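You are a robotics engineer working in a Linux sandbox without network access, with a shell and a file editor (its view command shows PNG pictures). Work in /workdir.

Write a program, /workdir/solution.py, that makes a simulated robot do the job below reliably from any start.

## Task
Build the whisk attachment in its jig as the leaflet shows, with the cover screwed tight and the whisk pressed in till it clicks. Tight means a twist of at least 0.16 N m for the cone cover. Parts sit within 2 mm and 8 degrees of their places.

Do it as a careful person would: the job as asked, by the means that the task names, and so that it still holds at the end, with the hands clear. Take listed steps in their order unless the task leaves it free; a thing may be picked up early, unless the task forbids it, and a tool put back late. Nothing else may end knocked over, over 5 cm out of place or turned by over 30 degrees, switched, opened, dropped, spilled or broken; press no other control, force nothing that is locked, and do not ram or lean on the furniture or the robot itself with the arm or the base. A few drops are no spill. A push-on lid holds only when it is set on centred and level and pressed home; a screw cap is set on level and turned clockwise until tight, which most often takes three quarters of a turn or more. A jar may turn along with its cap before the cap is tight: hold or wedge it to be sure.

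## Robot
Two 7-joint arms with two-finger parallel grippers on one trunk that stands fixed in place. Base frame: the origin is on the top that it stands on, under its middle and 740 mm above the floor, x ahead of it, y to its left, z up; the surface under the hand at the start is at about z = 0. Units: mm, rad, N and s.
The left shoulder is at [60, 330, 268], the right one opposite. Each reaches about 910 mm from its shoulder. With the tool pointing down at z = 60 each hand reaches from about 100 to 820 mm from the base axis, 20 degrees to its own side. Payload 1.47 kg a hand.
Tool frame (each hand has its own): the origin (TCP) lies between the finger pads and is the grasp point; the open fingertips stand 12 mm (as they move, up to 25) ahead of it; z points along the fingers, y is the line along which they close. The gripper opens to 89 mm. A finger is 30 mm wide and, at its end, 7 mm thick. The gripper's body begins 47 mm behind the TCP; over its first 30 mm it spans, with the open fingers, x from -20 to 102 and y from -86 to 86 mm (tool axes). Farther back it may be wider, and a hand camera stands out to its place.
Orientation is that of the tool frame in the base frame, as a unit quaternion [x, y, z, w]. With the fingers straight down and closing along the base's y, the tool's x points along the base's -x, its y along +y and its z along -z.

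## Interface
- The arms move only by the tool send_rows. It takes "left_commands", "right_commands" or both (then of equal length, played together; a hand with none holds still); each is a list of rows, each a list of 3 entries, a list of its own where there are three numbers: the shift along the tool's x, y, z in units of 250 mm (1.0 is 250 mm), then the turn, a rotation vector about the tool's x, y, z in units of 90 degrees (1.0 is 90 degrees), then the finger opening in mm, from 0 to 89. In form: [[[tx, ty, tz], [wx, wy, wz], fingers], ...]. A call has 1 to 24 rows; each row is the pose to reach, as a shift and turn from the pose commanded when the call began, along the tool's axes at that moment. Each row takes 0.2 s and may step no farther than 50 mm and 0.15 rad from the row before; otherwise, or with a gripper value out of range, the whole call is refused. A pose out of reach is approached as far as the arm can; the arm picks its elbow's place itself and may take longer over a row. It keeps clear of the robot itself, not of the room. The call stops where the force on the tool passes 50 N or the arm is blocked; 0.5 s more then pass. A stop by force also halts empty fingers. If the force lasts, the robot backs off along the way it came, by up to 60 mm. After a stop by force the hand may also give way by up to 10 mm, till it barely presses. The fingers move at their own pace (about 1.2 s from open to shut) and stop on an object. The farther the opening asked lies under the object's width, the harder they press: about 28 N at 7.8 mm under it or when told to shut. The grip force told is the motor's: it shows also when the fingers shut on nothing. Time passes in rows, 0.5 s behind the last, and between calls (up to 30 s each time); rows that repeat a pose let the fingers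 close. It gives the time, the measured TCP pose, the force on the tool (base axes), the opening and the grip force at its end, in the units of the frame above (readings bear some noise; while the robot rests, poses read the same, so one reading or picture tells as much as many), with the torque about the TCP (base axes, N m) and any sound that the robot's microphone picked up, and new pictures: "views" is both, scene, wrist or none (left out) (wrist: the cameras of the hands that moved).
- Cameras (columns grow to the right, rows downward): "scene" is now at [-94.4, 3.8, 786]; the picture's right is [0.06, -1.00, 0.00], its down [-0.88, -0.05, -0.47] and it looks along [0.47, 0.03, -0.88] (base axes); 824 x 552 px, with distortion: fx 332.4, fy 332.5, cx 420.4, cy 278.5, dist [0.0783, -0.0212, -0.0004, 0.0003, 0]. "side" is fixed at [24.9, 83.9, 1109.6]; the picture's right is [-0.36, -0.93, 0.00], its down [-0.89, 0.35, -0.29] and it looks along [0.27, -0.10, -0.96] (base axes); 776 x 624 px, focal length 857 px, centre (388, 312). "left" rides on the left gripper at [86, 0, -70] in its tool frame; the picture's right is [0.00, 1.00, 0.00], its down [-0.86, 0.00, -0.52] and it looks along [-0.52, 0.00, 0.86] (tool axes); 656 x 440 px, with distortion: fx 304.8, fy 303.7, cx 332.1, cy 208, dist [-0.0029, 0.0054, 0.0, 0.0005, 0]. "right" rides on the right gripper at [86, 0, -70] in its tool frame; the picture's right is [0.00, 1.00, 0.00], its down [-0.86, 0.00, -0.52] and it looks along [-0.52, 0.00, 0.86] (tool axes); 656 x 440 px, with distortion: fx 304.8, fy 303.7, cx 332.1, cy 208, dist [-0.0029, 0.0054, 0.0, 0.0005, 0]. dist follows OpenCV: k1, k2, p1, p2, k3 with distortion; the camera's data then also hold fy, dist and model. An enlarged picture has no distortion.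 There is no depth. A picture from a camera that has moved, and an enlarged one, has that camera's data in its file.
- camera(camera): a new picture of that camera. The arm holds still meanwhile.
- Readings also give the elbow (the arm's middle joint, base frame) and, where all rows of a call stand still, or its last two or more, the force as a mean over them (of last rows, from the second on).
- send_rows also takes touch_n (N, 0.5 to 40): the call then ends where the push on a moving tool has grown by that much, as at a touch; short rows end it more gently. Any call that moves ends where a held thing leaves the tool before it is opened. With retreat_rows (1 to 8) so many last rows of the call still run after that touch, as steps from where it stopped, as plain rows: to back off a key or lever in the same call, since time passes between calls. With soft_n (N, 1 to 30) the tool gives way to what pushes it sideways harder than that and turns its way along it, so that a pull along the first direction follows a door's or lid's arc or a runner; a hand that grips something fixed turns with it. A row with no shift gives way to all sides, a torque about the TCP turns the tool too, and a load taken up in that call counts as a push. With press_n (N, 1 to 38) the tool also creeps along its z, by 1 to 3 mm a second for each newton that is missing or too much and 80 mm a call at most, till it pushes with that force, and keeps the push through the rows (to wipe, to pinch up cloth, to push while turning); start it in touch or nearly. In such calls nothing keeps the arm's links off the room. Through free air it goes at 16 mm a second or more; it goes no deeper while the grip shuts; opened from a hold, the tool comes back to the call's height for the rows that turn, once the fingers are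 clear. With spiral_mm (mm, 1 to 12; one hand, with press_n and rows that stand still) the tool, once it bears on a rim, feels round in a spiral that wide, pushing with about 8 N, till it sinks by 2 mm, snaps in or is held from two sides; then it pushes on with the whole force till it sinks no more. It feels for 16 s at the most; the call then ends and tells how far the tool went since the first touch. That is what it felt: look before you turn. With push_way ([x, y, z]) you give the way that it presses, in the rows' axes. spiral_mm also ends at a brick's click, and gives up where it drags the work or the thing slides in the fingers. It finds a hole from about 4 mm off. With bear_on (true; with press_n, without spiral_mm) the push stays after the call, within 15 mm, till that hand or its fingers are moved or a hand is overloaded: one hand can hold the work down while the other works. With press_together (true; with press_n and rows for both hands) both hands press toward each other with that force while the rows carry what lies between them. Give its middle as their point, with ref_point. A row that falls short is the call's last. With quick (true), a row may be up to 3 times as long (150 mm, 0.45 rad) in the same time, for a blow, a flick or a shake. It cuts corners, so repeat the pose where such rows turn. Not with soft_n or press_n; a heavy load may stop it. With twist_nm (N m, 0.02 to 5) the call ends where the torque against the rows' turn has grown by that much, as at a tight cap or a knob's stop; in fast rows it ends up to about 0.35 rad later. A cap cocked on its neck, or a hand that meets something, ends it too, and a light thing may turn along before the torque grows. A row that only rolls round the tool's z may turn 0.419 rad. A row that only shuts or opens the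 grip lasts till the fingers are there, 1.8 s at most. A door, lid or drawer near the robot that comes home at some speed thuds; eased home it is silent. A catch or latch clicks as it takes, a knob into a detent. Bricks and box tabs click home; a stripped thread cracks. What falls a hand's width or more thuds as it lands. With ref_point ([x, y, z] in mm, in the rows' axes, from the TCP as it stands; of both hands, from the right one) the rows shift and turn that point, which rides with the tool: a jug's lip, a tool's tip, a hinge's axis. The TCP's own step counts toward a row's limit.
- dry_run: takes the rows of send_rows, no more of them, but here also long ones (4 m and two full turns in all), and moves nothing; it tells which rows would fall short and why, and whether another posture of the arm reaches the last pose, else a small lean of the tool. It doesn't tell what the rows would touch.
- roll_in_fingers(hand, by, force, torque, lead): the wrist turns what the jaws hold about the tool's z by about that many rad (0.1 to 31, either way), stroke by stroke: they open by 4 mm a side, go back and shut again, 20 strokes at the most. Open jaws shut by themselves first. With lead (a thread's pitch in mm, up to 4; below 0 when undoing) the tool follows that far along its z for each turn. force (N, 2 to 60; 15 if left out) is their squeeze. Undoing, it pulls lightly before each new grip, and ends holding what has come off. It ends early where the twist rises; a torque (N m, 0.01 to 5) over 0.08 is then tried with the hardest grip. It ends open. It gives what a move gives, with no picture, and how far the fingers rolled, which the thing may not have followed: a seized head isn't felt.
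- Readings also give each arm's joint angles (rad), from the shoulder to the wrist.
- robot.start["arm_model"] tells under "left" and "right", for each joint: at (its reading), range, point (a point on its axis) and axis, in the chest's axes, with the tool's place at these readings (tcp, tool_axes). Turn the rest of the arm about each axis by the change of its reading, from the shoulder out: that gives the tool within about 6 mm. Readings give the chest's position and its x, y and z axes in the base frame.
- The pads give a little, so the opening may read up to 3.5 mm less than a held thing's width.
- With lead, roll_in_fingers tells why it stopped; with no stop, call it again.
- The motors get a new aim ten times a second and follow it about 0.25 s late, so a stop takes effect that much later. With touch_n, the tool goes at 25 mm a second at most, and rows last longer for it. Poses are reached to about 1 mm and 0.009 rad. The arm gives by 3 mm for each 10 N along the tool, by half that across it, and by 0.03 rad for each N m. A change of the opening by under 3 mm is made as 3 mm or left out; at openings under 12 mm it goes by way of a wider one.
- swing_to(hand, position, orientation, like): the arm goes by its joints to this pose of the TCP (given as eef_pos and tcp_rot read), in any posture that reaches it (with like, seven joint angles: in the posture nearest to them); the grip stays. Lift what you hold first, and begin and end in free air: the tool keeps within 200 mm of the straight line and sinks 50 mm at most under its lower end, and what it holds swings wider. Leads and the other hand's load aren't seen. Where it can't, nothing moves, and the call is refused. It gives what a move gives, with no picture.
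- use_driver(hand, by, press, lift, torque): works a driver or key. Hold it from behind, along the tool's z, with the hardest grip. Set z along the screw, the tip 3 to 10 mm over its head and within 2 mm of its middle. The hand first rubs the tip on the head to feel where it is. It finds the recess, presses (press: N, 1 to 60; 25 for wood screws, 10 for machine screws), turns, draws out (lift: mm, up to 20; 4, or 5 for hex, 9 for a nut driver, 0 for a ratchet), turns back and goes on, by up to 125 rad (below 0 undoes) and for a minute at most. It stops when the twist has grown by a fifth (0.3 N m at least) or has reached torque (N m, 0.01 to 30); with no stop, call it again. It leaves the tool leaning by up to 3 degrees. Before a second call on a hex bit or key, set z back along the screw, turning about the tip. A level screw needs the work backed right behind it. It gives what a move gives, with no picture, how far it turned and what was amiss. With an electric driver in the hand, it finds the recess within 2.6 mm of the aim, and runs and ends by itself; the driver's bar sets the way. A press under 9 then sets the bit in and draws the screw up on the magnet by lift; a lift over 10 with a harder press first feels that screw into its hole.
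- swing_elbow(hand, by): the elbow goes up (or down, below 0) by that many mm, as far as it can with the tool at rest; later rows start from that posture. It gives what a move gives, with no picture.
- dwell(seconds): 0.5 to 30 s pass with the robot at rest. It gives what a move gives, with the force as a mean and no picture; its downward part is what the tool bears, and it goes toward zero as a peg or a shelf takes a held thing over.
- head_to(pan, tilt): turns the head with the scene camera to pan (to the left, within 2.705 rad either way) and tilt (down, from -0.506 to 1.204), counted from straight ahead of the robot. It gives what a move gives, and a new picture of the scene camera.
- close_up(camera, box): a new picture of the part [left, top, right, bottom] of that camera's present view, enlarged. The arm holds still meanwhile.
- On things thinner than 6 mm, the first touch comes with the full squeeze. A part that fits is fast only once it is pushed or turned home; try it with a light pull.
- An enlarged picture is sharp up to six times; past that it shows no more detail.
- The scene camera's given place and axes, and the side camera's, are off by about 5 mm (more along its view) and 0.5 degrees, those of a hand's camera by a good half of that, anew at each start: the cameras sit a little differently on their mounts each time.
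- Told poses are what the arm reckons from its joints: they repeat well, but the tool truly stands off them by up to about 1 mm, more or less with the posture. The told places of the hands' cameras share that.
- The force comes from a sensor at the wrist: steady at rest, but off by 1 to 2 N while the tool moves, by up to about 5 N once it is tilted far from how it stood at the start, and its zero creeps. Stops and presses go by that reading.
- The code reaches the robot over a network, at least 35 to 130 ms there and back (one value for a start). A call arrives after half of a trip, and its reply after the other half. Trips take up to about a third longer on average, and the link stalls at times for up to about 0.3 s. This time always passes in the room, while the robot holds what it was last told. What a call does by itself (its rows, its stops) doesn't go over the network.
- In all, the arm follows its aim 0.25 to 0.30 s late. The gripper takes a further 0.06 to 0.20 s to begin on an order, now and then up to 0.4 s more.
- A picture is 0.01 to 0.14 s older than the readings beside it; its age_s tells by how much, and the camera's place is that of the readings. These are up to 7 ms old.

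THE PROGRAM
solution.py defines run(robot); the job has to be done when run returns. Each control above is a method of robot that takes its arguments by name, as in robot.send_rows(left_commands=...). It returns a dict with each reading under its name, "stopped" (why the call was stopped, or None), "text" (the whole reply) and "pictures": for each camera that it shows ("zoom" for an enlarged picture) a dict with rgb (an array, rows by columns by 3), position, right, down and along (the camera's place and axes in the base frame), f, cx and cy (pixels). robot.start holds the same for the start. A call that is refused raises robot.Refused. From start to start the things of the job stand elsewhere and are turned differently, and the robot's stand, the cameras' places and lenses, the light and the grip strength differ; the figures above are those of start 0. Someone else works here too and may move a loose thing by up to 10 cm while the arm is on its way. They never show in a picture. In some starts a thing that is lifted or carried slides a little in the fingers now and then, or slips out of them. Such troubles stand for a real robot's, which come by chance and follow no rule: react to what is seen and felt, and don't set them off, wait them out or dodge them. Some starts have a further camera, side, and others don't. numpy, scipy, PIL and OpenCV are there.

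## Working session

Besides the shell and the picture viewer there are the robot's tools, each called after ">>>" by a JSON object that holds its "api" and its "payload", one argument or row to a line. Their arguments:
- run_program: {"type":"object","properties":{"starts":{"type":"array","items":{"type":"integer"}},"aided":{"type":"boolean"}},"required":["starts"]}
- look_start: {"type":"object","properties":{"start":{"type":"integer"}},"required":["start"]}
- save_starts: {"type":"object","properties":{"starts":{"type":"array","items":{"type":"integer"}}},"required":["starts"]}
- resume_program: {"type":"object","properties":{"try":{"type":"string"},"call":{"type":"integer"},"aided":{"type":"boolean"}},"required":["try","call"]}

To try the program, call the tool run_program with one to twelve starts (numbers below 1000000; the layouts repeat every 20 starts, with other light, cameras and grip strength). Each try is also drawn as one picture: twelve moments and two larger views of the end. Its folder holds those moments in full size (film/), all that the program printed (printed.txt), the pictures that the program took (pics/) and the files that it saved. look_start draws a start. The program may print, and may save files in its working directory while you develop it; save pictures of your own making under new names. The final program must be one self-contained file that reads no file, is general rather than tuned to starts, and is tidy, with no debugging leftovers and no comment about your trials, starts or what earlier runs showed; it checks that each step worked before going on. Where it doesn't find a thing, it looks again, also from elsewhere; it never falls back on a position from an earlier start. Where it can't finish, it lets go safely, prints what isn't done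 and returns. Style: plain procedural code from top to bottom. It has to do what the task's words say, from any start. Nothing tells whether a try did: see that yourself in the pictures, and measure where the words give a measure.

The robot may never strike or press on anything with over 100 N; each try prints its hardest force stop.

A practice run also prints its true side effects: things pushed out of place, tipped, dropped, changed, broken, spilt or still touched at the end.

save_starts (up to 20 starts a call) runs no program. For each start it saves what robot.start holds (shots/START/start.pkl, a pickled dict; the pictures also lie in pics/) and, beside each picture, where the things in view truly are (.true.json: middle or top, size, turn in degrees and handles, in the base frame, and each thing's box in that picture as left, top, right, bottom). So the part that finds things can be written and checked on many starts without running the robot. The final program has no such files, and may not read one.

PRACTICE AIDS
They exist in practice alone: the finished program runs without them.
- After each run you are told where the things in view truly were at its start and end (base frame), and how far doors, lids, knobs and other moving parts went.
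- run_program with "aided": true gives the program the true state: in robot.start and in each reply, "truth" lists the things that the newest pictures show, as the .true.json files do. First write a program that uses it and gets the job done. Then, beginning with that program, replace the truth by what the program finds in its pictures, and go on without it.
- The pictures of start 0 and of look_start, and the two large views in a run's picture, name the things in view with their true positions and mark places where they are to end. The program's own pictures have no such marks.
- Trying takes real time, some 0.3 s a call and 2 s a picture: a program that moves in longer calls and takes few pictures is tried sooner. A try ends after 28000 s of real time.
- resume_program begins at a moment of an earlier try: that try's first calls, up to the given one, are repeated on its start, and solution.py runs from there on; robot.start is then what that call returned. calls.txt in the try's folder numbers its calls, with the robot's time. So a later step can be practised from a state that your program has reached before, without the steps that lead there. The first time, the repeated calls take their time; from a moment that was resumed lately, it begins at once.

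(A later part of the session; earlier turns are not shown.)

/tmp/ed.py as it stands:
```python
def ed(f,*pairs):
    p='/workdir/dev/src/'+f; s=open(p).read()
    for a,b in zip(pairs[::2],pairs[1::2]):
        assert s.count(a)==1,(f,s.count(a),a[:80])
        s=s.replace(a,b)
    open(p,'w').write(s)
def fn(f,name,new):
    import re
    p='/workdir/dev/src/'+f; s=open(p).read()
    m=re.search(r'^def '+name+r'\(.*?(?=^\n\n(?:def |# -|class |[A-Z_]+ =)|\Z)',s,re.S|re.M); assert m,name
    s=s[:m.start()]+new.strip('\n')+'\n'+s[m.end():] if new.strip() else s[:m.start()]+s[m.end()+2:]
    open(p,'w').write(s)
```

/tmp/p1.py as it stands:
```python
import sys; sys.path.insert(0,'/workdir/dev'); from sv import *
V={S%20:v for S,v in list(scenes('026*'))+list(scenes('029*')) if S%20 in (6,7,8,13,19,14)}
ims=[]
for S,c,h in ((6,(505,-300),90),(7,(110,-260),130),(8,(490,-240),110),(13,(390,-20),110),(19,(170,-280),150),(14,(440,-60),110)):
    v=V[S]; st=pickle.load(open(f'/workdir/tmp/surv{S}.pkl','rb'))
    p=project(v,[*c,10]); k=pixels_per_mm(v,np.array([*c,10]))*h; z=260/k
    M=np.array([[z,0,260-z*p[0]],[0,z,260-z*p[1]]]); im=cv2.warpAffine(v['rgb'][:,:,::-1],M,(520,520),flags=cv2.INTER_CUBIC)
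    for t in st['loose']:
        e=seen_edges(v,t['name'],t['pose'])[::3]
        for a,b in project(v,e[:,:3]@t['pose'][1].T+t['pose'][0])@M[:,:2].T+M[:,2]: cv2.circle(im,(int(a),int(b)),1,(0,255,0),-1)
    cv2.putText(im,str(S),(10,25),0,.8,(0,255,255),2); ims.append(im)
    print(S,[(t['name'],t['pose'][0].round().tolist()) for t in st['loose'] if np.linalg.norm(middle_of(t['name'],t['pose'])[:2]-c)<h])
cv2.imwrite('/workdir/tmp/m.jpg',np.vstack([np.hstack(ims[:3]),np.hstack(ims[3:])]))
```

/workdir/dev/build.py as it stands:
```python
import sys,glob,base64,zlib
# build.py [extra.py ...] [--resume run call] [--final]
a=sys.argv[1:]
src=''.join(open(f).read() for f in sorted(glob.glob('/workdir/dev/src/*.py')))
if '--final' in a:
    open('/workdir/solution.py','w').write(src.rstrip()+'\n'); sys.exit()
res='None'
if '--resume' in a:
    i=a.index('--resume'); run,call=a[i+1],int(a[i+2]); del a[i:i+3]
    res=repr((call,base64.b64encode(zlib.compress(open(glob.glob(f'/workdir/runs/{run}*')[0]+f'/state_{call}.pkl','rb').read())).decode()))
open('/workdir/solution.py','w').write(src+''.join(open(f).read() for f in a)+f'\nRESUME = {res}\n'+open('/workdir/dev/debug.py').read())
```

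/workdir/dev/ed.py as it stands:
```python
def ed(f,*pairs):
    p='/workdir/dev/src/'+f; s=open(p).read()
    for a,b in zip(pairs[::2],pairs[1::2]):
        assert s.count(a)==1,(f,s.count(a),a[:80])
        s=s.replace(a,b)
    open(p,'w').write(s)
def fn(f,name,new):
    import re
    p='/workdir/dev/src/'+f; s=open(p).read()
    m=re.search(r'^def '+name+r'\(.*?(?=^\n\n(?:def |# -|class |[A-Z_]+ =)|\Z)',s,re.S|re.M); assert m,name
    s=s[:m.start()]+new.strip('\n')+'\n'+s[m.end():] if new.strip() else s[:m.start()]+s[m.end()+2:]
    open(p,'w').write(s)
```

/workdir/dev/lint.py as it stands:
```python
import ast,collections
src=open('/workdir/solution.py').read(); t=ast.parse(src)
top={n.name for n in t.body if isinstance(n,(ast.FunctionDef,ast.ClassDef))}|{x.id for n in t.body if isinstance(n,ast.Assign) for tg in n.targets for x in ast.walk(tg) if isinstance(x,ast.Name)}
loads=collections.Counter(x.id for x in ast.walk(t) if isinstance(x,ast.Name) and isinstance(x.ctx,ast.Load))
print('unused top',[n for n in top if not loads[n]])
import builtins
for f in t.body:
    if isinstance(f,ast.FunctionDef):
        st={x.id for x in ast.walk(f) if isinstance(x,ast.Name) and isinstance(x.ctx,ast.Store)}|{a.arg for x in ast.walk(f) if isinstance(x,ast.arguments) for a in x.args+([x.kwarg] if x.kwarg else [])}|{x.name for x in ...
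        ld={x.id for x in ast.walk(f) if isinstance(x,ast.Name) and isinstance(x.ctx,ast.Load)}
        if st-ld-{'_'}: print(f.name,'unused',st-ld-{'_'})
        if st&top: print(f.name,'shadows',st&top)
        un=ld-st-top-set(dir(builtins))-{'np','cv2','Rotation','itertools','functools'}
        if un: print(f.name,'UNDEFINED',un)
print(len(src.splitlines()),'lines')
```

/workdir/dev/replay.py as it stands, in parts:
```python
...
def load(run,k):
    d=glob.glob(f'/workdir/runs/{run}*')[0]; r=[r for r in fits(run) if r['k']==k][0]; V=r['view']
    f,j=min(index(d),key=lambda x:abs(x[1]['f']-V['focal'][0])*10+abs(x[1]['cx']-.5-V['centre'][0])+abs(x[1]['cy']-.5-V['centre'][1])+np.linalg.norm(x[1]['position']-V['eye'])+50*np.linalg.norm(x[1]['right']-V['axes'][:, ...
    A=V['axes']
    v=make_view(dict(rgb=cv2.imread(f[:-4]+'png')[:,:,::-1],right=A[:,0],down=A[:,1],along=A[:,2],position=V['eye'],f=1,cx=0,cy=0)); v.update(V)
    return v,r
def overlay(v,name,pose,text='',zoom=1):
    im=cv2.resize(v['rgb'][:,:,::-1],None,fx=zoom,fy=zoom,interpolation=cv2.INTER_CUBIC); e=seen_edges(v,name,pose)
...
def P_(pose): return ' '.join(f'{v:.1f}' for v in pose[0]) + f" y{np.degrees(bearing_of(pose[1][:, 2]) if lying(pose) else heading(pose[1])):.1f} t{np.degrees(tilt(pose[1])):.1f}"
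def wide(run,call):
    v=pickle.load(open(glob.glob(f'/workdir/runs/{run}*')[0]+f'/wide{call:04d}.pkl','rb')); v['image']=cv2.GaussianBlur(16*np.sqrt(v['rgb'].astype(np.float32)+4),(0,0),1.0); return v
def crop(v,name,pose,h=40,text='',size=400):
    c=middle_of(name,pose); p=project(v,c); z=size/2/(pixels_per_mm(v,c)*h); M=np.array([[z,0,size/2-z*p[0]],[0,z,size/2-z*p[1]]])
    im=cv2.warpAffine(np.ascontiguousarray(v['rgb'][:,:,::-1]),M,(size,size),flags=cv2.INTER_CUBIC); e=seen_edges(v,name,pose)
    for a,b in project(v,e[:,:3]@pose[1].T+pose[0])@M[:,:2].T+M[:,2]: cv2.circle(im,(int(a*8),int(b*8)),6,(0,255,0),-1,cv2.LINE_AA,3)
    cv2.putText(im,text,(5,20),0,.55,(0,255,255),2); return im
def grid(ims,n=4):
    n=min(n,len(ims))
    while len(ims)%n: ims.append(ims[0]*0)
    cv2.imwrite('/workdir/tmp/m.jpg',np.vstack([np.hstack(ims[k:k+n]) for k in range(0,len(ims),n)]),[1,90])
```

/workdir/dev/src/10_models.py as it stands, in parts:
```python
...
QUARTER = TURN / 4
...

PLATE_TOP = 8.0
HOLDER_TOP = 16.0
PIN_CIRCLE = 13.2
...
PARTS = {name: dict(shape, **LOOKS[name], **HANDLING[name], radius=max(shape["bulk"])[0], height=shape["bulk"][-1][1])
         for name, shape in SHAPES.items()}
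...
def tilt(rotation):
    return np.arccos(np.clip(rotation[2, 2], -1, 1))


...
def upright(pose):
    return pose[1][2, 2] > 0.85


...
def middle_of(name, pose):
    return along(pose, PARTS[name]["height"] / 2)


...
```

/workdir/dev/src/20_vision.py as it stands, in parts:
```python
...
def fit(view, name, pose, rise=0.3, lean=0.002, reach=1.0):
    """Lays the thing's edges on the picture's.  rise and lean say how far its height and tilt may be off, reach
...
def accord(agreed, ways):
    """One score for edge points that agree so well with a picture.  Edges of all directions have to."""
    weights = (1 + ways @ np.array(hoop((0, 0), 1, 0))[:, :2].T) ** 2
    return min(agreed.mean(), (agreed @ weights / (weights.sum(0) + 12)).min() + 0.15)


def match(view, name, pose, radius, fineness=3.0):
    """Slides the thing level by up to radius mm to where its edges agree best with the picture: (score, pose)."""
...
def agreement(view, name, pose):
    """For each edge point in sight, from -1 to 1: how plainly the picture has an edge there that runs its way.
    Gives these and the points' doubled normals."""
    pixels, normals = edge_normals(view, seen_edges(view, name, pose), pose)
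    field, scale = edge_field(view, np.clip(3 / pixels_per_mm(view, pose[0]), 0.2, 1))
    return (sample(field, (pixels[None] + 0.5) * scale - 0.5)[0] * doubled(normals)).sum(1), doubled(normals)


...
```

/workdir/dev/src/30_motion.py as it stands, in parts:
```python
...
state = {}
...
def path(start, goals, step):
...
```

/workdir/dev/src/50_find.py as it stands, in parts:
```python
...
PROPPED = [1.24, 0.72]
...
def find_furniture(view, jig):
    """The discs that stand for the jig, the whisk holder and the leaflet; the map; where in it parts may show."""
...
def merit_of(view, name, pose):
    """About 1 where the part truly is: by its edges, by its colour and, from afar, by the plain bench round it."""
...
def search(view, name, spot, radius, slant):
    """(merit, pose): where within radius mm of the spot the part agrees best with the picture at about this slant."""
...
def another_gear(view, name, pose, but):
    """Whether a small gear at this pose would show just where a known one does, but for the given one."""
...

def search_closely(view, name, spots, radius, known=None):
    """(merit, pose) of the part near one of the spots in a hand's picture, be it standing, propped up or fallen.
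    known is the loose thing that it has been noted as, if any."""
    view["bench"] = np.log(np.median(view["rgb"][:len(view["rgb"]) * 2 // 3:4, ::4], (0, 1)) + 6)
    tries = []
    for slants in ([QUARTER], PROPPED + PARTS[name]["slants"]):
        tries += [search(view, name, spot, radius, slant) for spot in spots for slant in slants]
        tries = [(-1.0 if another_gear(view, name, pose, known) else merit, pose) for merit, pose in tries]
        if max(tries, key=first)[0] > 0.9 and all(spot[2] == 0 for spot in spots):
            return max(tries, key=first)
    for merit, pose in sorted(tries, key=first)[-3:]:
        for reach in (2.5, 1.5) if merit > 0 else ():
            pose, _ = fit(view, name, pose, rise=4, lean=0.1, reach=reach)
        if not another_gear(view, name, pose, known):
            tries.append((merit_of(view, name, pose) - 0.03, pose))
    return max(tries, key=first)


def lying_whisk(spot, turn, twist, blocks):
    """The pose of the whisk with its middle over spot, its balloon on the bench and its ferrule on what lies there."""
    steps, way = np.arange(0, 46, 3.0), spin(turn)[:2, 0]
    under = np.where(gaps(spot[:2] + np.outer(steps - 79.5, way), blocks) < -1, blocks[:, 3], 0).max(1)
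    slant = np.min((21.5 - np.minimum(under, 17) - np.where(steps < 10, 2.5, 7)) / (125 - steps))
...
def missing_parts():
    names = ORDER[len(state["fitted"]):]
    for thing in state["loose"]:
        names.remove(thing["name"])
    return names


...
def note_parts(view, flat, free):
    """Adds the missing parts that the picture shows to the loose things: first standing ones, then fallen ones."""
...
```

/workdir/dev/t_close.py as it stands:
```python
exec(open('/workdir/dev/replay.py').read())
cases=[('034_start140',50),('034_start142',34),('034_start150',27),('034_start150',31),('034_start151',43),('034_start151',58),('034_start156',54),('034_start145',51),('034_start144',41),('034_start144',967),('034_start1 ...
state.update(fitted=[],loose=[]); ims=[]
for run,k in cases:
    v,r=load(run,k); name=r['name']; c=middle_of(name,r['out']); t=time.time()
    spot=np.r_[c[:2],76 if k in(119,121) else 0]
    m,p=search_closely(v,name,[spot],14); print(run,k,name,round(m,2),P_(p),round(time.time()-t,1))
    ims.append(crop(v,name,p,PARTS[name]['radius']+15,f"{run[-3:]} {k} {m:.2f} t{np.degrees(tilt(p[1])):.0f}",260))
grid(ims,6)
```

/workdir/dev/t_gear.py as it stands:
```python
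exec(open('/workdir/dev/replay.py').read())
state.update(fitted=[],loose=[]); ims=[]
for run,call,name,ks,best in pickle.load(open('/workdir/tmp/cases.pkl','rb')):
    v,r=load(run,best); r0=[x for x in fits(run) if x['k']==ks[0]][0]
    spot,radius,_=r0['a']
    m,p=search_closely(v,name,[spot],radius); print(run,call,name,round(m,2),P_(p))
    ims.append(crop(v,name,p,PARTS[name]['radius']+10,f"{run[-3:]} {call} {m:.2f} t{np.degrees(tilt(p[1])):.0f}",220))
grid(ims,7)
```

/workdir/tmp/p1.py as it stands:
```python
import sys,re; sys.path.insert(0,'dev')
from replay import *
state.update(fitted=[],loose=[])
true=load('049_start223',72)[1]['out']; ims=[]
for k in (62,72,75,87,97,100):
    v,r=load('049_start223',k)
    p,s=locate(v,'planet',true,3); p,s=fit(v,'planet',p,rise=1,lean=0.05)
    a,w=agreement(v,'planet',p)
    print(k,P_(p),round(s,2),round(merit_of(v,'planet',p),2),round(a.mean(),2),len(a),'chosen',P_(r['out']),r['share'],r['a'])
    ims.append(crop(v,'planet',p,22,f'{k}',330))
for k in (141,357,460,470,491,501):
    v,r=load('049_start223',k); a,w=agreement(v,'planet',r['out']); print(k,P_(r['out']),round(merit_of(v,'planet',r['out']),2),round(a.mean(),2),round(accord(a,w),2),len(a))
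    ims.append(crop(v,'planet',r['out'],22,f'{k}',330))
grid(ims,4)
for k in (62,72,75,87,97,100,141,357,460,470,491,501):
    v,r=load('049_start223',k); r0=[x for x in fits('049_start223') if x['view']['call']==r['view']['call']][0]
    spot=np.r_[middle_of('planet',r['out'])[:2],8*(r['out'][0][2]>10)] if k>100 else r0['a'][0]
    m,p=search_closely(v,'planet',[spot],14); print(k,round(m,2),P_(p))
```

```bash
cd /workdir; export OMP_NUM_THREADS=1; python - <<'E'
import sys; sys.path.insert(0,'dev')
from ed import *
ed('10_models.py','PLATE_TOP = 8.0\n','PLATE = (94.9, 122.9)\nPLATE_TOP = 8.0\n')
s=open('dev/replay.py').read()
s=s.replace("    return v,r\n","    S=sorted(glob.glob(d+'/state_*.pkl'))\n    state['jig']=pickle.load(open(S[0],'rb'))['jig'] if S else (np.array([0,0,8.]),np.eye(3))\n    return v,r\n",1)
open('dev/replay.py','w').write(s)
E
python tmp/p1.py | cut -c1-90 | tail -18; (python dev/t_gear.py > tmp/gear1.txt; cp tmp/m.jpg tmp/gear1.jpg) & python dev/t_close.py > tmp/close1.txt; wait; paste -d'|' tmp/gear0.txt <(cut -d' ' -f3- tmp/gear1.txt) | cut -c5-; paste -d'|' tmp/close0.txt <(cut -d' ' -f3- tmp/close1.txt) | cut -c5-
```

```text
141 243.4 -50.4 15.6 y-180.0 t83.1 0.14 0.34 0.34 123
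357 242.9 49.9 15.6 y88.6 t79.7 0.1 0.32 0.32 125
460 243.9 61.1 15.6 y177.1 t80.8 0.36 0.42 0.42 118
470 235.2 62.9 15.9 y-89.6 t91.1 0.31 0.37 0.37 127
491 243.5 56.7 12.7 y179.6 t83.2 0.35 0.37 0.37 114
501 240.4 -61.1 7.7 y89.6 t88.8 0.17 0.31 0.31 131
62 0.95 431.1 71.2 6.6 y178.8 t90.2
72 0.99 421.1 71.3 6.4 y-1.1 t90.1
75 0.95 419.9 70.9 8.1 y-0.9 t93.4
87 0.96 430.2 70.9 7.6 y178.0 t90.0
97 0.91 429.9 71.1 8.0 y179.4 t92.3
100 0.79 424.6 71.1 5.8 y-10.7 t48.7
141 0.34 237.6 -50.7 15.7 y8.3 t88.9
357 0.33 239.9 55.3 16.7 y-70.7 t95.7
460 0.38 243.9 61.5 15.6 y177.5 t78.5
470 0.41 222.5 63.4 16.9 y-90.8 t96.9
491 0.41 240.7 69.4 13.3 y-91.6 t43.0
501 0.37 243.7 -54.8 7.7 y-179.8 t83.3
start208 241 ring gear 1.24 355.3 118.2 6.6 y97.5 t16.5|ring gear 1.2 355.3 118.2 6.6 y97.5 t16.5
start208 243 ring gear 1.22 356.0 118.0 6.3 y87.9 t15.6|ring gear 1.2 356.0 118.0 6.3 y87.9 t15.6
start209 187 ring gear 1.33 326.1 -137.2 4.8 y160.4 t11.0|ring gear 1.31 326.1 -137.2 4.8 y160.4 t11.0
start209 189 ring gear 1.32 325.8 -137.1 4.7 y160.5 t11.0|ring gear 1.3 325.8 -137.1 4.7 y160.5 t11.0
start212 218 planet 1.08 529.3 -104.5 7.9 y97.5 t91.1|planet 1.16 529.6 -104.6 8.3 y98.3 t93.4
start212 221 planet 1.03 528.8 -94.5 7.3 y-82.0 t90.1|planet 1.05 530.1 -104.4 7.9 y97.5 t91.1
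start212 239 planet 1.01 529.9 -104.6 7.3 y98.1 t89.9|planet 1.05 528.5 -94.2 7.7 y-81.7 t88.9
start212 261 planet 1.03 528.3 -94.5 6.9 y-81.9 t90.2|planet 1.08 529.5 -104.2 7.9 y97.7 t91.1
start212 283 planet 1.09 528.7 -94.1 7.7 y-80.5 t88.9|planet 1.19 530.1 -104.2 7.9 y98.1 t91.1
start204 205 planet 1.05 515.5 98.8 7.4 y-47.7 t86.6|planet 1.05 515.4 98.8 7.6 y-48.0 t86.6
start204 215 planet 1.01 522.2 91.2 7.6 y132.2 t91.1|planet 1.03 522.1 91.3 8.2 y132.3 t93.4
start204 237 planet 1.02 515.4 98.9 7.4 y-47.7 t88.9|planet 1.02 522.4 91.7 7.8 y133.6 t91.1
start204 248 planet 1.04 522.5 91.2 7.9 y132.3 t92.3|planet 1.03 515.6 98.9 7.6 y-47.7 t88.9
start204 276 planet 1.03 515.1 98.6 7.4 y-47.9 t88.9|planet 1.06 515.0 98.7 7.5 y-47.8 t87.7
start204 375 planet 0.98 521.9 91.5 7.6 y132.1 t91.1|planet 1.01 515.0 99.2 7.4 y-48.0 t90.0
start204 387 planet 0.98 522.3 91.6 7.6 y132.2 t91.1|planet 1.0 515.4 99.3 7.6 y-47.8 t86.6
start211 199 planet 1.11 337.9 -139.1 7.5 y-117.8 t90.0|planet 1.13 337.9 -139.0 7.6 y-118.8 t88.9
start211 205 planet 1.11 338.1 -140.8 7.7 y-118.0 t91.1|planet 0.96 333.3 -150.2 7.6 y66.9 t85.4
start211 231 planet 1.07 338.2 -138.5 7.7 y-115.8 t88.9|planet 1.14 338.2 -138.7 7.5 y-117.8 t88.9
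start211 237 planet 1.13 338.0 -140.9 7.8 y-119.1 t91.1|planet 1.03 337.5 -140.7 7.9 y-114.6 t91.1
start214 259 planet 1.08 399.5 -82.4 7.3 y-126.5 t87.7|planet 1.09 393.5 -90.5 7.6 y53.4 t88.9
start140 50 planet 1.13 474.6 -120.6 7.7 y175.1 t88.9 1.1|planet 1.12 474.7 -120.6 7.7 y175.1 t87.7 1.9
start142 34 sun pinion 1.01 261.0 5.0 7.4 y-95.1 t88.9 2.2|sun pinion 1.06 261.1 5.2 8.2 y-95.1 t91.1 3.6
start150 27 planet 1.08 434.9 86.3 7.3 y131.9 t90.0 1.1|planet 1.12 428.0 94.0 7.4 y-48.1 t90.0 1.9
start150 31 bush 0.87 422.5 53.1 7.5 y-84.3 t0.7 1.1|bush 0.81 422.5 53.1 7.5 y-84.3 t0.7 1.7
start151 43 sun pinion 1.11 88.5 -163.9 4.7 y-179.8 t78.5 2.2|sun pinion 1.14 88.5 -163.9 4.8 y-179.1 t78.5 3.5
start151 58 sun pinion 1.29 210.2 19.3 7.4 y-168.9 t90.0 2.3|sun pinion 1.29 210.2 19.2 8.0 y-168.9 t91.1 3.6
start156 54 planet 0.98 428.0 121.7 7.7 y-0.9 t90.0 1.4|planet 1.08 427.9 121.7 7.8 y-1.2 t91.1 1.9
start145 51 planet 1.13 502.8 -220.5 8.0 y40.9 t92.3 1.4|planet 1.05 502.6 -220.3 7.9 y39.4 t91.1 2.1
start144 41 carrier 0.97 259.4 76.4 5.5 y46.2 t19.1 5.7|carrier 0.97 259.4 76.4 5.5 y46.2 t19.1 8.7
start144 967 carrier 0.96 258.6 76.4 5.3 y168.2 t17.8 8.0|carrier 0.99 258.5 76.4 5.6 y42.4 t19.0 13.9
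start150 787 spindle 0.35 323.2 -40.0 19.6 y0.3 t102.6 3.0|spindle 0.27 341.5 -52.7 7.6 y-172.5 t16.5 4.4
start155 970 sun pinion 1.13 327.2 -145.1 7.4 y33.3 t88.9 2.9|sun pinion 1.0 327.6 -144.8 6.5 y32.7 t85.4 4.4
start155 805 sun pinion 0.97 327.1 -145.2 8.2 y33.6 t91.1 3.1|sun pinion 0.93 327.1 -145.3 8.2 y34.0 t91.1 4.5
start156 213 seal -0.14 347.7 26.6 7.0 y72.2 t41.9 0.7|seal -0.08 349.4 31.1 6.4 y-104.9 t37.3 1.1
start150 170 spindle 0.23 403.9 -45.7 15.3 y79.0 t47.1 2.8|spindle 0.25 421.7 -41.6 6.7 y4.5 t21.2 4.2
start141 110 seal 0.57 430.0 -80.8 7.9 y-89.6 t48.8 0.7|seal 0.44 430.4 -79.9 7.5 y-96.7 t45.3 1.2
start156 119 seal 0.84 333.1 51.4 82.3 y-156.0 t36.1 3.6|seal 0.83 332.3 51.4 82.3 y-150.3 t36.1 5.5
start156 121 seal 0.74 331.5 50.3 83.0 y-162.2 t30.1 3.6|seal 0.74 331.5 50.3 83.0 y-162.4 t30.1 5.6
```

```bash
cd /workdir; export OMP_NUM_THREADS=1; python - <<'E'
import sys; sys.path.insert(0,'dev')
from ed import *
fn('50_find.py','search_closely','''
def search_closely(view, name, spots, radius, known=None):
    """(merit, pose) of the part near one of the spots in a hand's picture, be it standing, propped up or fallen.
    known is the loose thing that it has been noted as, if any."""
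    view["bench"] = np.log(np.median(view["rgb"][:len(view["rgb"]) * 2 // 3:4, ::4], (0, 1)) + 6)
    tries, on_bench = [], all(spot[2] == 0 for spot in spots)
    for slants, narrowed in (([QUARTER], False), (PROPPED + PARTS[name]["slants"], False), (PARTS[name]["slants"], True)):
        if narrowed:
            middle = middle_of(name, max(tries, key=first)[1])
            floor = min(spots, key=lambda spot: np.linalg.norm((spot - middle)[:2]))[2]
            spots, radius = [np.r_[middle[:2], floor]], 5
        tries += [search(view, name, spot, radius, slant) for spot in spots for slant in slants]
        tries = [(-1.0 if another_gear(view, name, pose, known) else merit, pose) for merit, pose in tries]
        if max(tries, key=first)[0] > 0.9 and on_bench:
            return max(tries, key=first)
    for merit, pose in sorted(tries, key=first)[-3:]:
        for reach in (2.5, 1.5) if merit > 0 else ():
            pose, _ = fit(view, name, pose, rise=4, lean=0.1, reach=reach)
        if not another_gear(view, name, pose, known):
            tries.append((merit_of(view, name, pose) - 0.03, pose))
    return max(tries, key=first)
''')
ed('50_find.py','''    tries, on_bench = [], all(spot[2] == 0 for spot in spots)
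    for slants, narrowed in (([QUARTER], False), (PROPPED + PARTS[name]["slants"], False), (PARTS[name]["slants"], True)):
''','''    tries, on_bench, fallen = [], all(spot[2] == 0 for spot in spots), PARTS[name]["slants"]
    for slants, narrowed in (([QUARTER], False), (PROPPED + fallen, False), (fallen, True)):
''')
E
python tmp/p1.py | cut -c1-90 | tail -12 & python dev/t_close.py > tmp/close2.txt; wait; diff <(cut -d' ' -f1-9 tmp/close1.txt) <(cut -d' ' -f1-9 tmp/close2.txt); ls runs/04[789]*/wide*.pkl | wc -l
```

```text
62 0.96 430.2 71.3 7.5 y179.2 t88.9
72 0.95 420.0 71.3 7.6 y-2.0 t90.0
75 0.95 419.9 70.9 8.1 y-0.9 t93.4
87 0.96 430.2 70.9 7.6 y178.0 t90.0
97 0.91 429.9 71.1 8.0 y179.4 t92.3
100 0.99 430.6 71.1 7.9 y179.4 t91.1
141 0.34 237.6 -50.7 15.7 y8.3 t88.9
357 0.37 239.3 48.0 15.7 y62.1 t87.7
460 0.38 243.9 61.5 15.6 y177.5 t78.5
470 0.46 228.2 63.4 16.9 y-94.0 t96.9
491 0.41 240.7 69.4 13.3 y-91.6 t43.0
501 0.37 243.7 -54.8 7.7 y-179.8 t83.3
15c15
< 034_start150 170 spindle 0.25 421.7 -41.6 6.7 y4.5 t21.2
---
> 034_start150 170 spindle 0.25 417.1 -66.7 20.6 y84.2 t111.8
183
```

```bash
cd /workdir; export OMP_NUM_THREADS=1; cat > dev/t_wide2.py <<'E'
exec(open('/workdir/dev/replay.py').read())
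import re
cases=[]
for f in sorted(glob.glob('/workdir/runs/04[789]*/log.txt')):
    run=f.split('/')[-2]; n=0; seen=set()
    for l in open(f):
        m=re.match(r'\[(\d+)\] NOTED \d+s (.*) MISSING (.*)',l)
        if m:
            odd=[x for x in m[2].split('; ') if ' T' in x and 'whisk' not in x]
            key=tuple((x.split()[0],round(int(x.split()[-3])/20),round(int(x.split()[-2])/20)) for x in odd)+(m[3],)
            if (odd or m[3]!='[]') and key not in seen and len(seen)<3: seen.add(key); cases.append((run,int(m[1]),odd,m[3]))
part=int(sys.argv[1]); ims=[]
for run,c,odd,miss in cases[part::2]:
    w=wide(run,c); state.clear(); state.update(w['state']); had=w['had']; state['loose']=state['loose'][:had]
    if had: continue
    state['furniture'],flat,free=find_furniture(w,state['jig']); t=time.time(); note_parts(w,flat,free)
    new=[t for t in state['loose'] if t['name']!='whisk' and not upright(t['pose'])]
    print(run[:3],run[-3:],c,round(time.time()-t),'OLD',odd,miss,'NEW',[f"{t['name']} {t['pose'][0][0]:.0f} {t['pose'][0][1]:.0f} T{np.degrees(tilt(t['pose'][1])):.0f} {merit_of(w,t['name'],t['pose']):.2f}" for t in new],missing_parts(),flush=True)
E
(timeout 560 python dev/t_wide2.py 0 > tmp/wa.txt 2>&1 & timeout 560 python dev/t_wide2.py 1 > tmp/wb.txt 2>&1; wait); sort tmp/wa.txt tmp/wb.txt | tr -d "'"
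```

```text
047 200 83 14 OLD [spacer 371 -224 T41] [] NEW [spacer 373 -225 T36 0.92] []
047 201 369 6 OLD [seal 166 124 T95] [] NEW [seal 166 125 T93 0.96] []
047 202 103 83 OLD [carrier 426 31 T95] [] NEW [carrier 426 30 T95 0.89] []
047 203 57 34 OLD [bush 353 197 T49] [] NEW [] [bush]
047 208 237 30 OLD [ring gear 359 123 T36] [] NEW [ring gear 359 122 T36 0.78] []
047 208 305 16 OLD [] [spacer] NEW [] [spacer]
047 208 55 29 OLD [] [bush] NEW [] [bush]
047 209 184 33 OLD [ring gear 325 -137 T51] [] NEW [ring gear 325 -137 T50 0.74] []
047 209 251 28 OLD [seal 335 -203 T49] [spacer] NEW [seal 333 -202 T58 0.67] [spacer]
047 209 343 8 OLD [cover 354 24 T121] [] NEW [cover 354 24 T121 1.06] []
047 212 107 14 OLD [sun pinion 489 -308 T88] [] NEW [sun pinion 489 -308 T85 0.95] []
047 212 211 13 OLD [planet 528 -97 T82] [] NEW [planet 528 -97 T85 0.96] []
047 217 120 45 OLD [cup 348 324 T180] [] NEW [cup 348 324 T180 1.10] []
047 217 31 25 OLD [] [bearing] NEW [] [bearing]
047 217 90 46 OLD [cup 321 124 T180] [] NEW [cup 321 124 T180 0.89] []
048 204 142 32 OLD [planet 340 61 T98] [] NEW [planet 521 91 T95 0.64] []
048 204 156 35 OLD [] [planet] NEW [planet 516 87 T99 0.58] []
048 204 198 32 OLD [planet 510 91 T59] [] NEW [planet 514 98 T84 0.63] []
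048 205 142 23 OLD [] [planet] NEW [] [planet]
048 207 142 43 OLD [sun pinion 125 -118 T82] [] NEW [sun pinion 124 -118 T88 0.65] []
048 207 159 13 OLD [sun pinion 158 -165 T88] [] NEW [sun pinion 158 -166 T92 1.04] []
048 207 53 38 OLD [cup 274 26 T36] [] NEW [cup 269 27 T180 0.75] []
048 210 325 9 OLD [ring gear 314 11 T88] [] NEW [ring gear 314 11 T88 0.91] []
048 211 176 11 OLD [planet 337 -140 T95] [] NEW [planet 333 -149 T85 1.06] []
048 211 291 33 OLD [] [ring gear] NEW [] [ring gear]
048 214 115 142 OLD [sun pinion 370 -54 T81, carrier 68 51 T92] [planet] NEW [sun pinion 370 -54 T81 0.87, carrier 72 52 T90 0.61] [planet]
048 214 31 93 OLD [carrier 72 51 T92] [planet] NEW [carrier 77 36 T180 0.57] [planet]
048 214 57 97 OLD [carrier 68 51 T92] [planet] NEW [carrier 71 52 T89 0.59] [planet]
048 218 307 17 OLD [] [bearing] NEW [] [bearing]
048 218 32 22 OLD [cup 432 116 T180] [] NEW [cup 432 116 T180 1.04] []
```

```bash
cd /workdir; export OMP_NUM_THREADS=1; cat > tmp/p3.py <<'E'
exec(open('/workdir/dev/replay.py').read())
w=wide('047_start203',57); state.clear(); state.update(w['state']); t=[t for t in state['loose'] if t['name']=='bush'][0]
state['furniture'],flat,free=find_furniture(w,state['jig']); print(state['jig'][0],P_(t['pose']),merit_of(w,'bush',t['pose']),accord(*agreement(w,'bush',t['pose'])))
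ims=[crop(w,'bush',t['pose'],45,'old')]
for sl in PROPPED+[0,QUARTER]:
    m,p=search(w,'bush',middle_of('bush',t['pose'])*[1,1,0],10,sl); print(sl,m,P_(p),accord(*agreement(w,'bush',p))); ims.append(crop(w,'bush',p,45,f'{m:.2f}'))
grid(ims,5)
E
python tmp/p3.py; awk -F'[][]' '$2>=57 && $2<=70' runs/047_start203/log.txt | grep -v "swin\|head\|dry\|send" | cut -c1-120 | head -24
```

```text
[ 2.81125662e+02 -2.39089302e-01  8.00000000e+00] 353.3 197.3 7.5 y107.3 t48.7 0.49127700367200206 0.36539049896728504
1.24 0.2930912680152719 354.9 201.8 1.3 y-72.8 t7.5 0.353322288633688
0.72 0.46743656041215875 353.7 197.6 6.8 y112.3 t43.0 0.3485775609129117
0 0.32096627524922366 361.3 205.3 9.8 y-149.3 t77.4 0.303305930842936
1.5707963267948966 0.29748755915899594 355.7 201.6 -0.0 y0.0 t0.0 0.35621012513780215
[57] NOTED 45s whisk 233 202 T83; spindle 257 152; cup 152 205; ring gear 291 232; cover 101 53; planet 202 40; planet 2
[57] >> take cup
[66]   srch 19 cup 144.0 226.3 -0.0 y90.0 t0.0 s -0.15
[66]   srch 20 cup 139.2 218.6 17.3 y-152.6 t31.6 s 0.04
[66]   srch 21 cup 165.1 221.6 26.9 y-112.6 t54.5 s -0.11
[66]   srch 22 cup 143.5 221.7 24.0 y0.0 t180.0 s -0.15
[66]   srch 23 cup 146.4 163.7 33.7 y63.8 t94.6 s -0.05
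[66]   fit 24 cup 139.3 219.9 16.6 y-156.9 t28.9 s 0.21
[66]   fit 25 cup 139.8 220.8 15.6 y-160.5 t30.5 s 0.26
[66]   fit 26 cup 137.8 226.7 -0.1 y70.3 t0.6 s 0.08
[66] TROUBLE the cup isn't where it was seen
[66] MARK trouble
[66] >> survey
```

View /workdir/tmp/m.jpg

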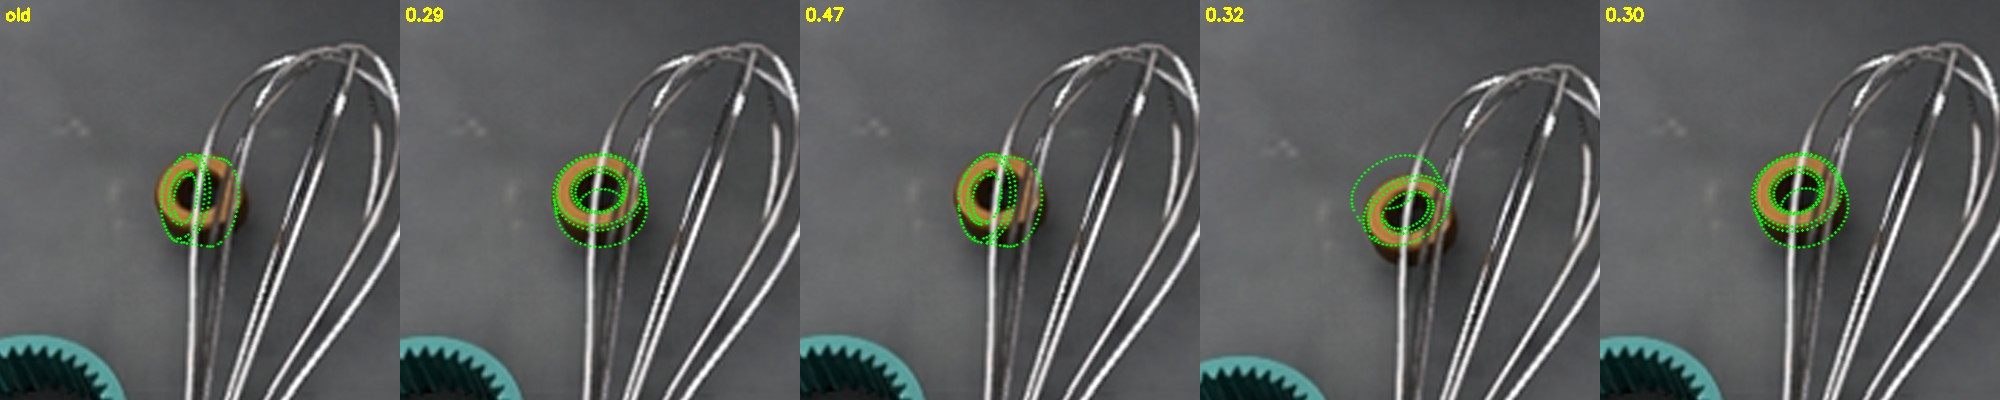

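```bash
cd /workdir; export OMP_NUM_THREADS=1; cp -r dev/src dev/src_bak11; python dev/build.py --final; python dev/lint.py; sed -n 1,60p dev/mock.py | cut -c1-170; timeout 250 python dev/mock.py 3 2>&1 | tail -5
```

```text
unused top ['run']
2086 lines
# kinematic mock: perfect moves, blank pictures, fits return their guess. usage: mock.py START
import sys,os,pickle,numpy as np,json
from scipy.spatial.transform import Rotation as Ro
sys.path.insert(0,'/workdir/dev'); from truth import truth
S=int(sys.argv[1]); os.makedirs('/workdir/tmp/mock',exist_ok=True); os.chdir('/workdir/tmp/mock')
g={'__name__':'sol'}; exec(compile(open('/workdir/solution.py').read(),'/workdir/solution.py','exec'),g)
class R:
    class Refused(Exception): pass
    def __init__(s):
        s.start=pickle.load(open(f'/workdir/shots/{S}/start.pkl','rb')); s.start['truth']=truth(S); s.r=dict(s.start); s.r['text']=''
    def rep(s,dt=0.1): s.r['time_s']=round(s.r['time_s']+dt,1); return dict(s.r)
    def send_rows(s,**k):
        h='left' if 'left_commands' in k else 'right'; rows=k[h+'_commands']; assert 1<=len(rows)<=24
        p,q=np.zeros(3),Ro.identity()
        for t,w,f in rows:
            t=np.array(t)*250; w=Ro.from_rotvec(np.array(w)*np.pi/2); d=(q.inv()*w).as_rotvec()
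            assert np.linalg.norm(t-p)<=50,('step',t-p); assert np.linalg.norm(d)<=0.15 or (np.linalg.norm(d[:2])<1e-6 and abs(d[2])<=.419),('turn',d); assert 0<=f<=89; p
        A=Ro.from_quat(s.r[h+'_tcp_rot']); s.r[h+'_eef_pos']=np.round(s.r[h+'_eef_pos']+A.apply(p),1).tolist(); s.r[h+'_tcp_rot']=(A*q).as_quat().tolist()
        if f>0: s.r[h+'_width']=round(f,1)
        elif g['state'][h]['opening']>0: s.r[h+'_width']=round(g['PARTS'][g['_last'][0]]['width'] if g['state'][h]['opening']<40 or g['_last'][0]!='whisk' else 43,1)
        return s.rep(len(rows)*.2+.5)
    def swing_to(s,hand,position,orientation,like): s.r[hand+'_joint angles']=like; s.r[hand+'_eef_pos']=position; s.r[hand+'_tcp_rot']=orientation; return s.rep(2)
    def dry_run(s,**k): return dict(text='ok')
    def close_up(s,camera,box): return dict(s.rep(),pictures=dict(zoom=dict(s.start['pictures'][camera],rgb=np.zeros((44,66,3),np.uint8))))
    def __getattr__(s,k): return lambda **kw: s.rep()
g['_last']=['cover']
def same(view,name,pose,*a,**k):
    g['_last'][0]=name
    if name!='jig': g['seen_edges'](view,name,pose)
    return pose,1.0
g['locate']=g['fit']=same
def cal(robot,hand,jig): g['state'][hand]['jig']=jig
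g['calibrate']=cal
if os.path.exists('/workdir/dev/mock_extra.py'): exec(open('/workdir/dev/mock_extra.py').read())
g['run'](R())
    put whisk left [184.01, -111.7, 33.09, 0.42, 0.07]
    cup right [152.9, 207.06, 37.75, 0.02, 0.0] 15.2 gap 84.1 room 16
    bearing right [140.9, -263.75, 30.42, -2.46, -0.4] 2 gap 55.4 room 6
    put bearing right [335.04, -324.38, 30.39, -1.64, -0.4]
Done: the cover is tight and the whisk has clicked in.
```

```bash
cd /workdir; python dev/build.py
```

```text
(no output)
```

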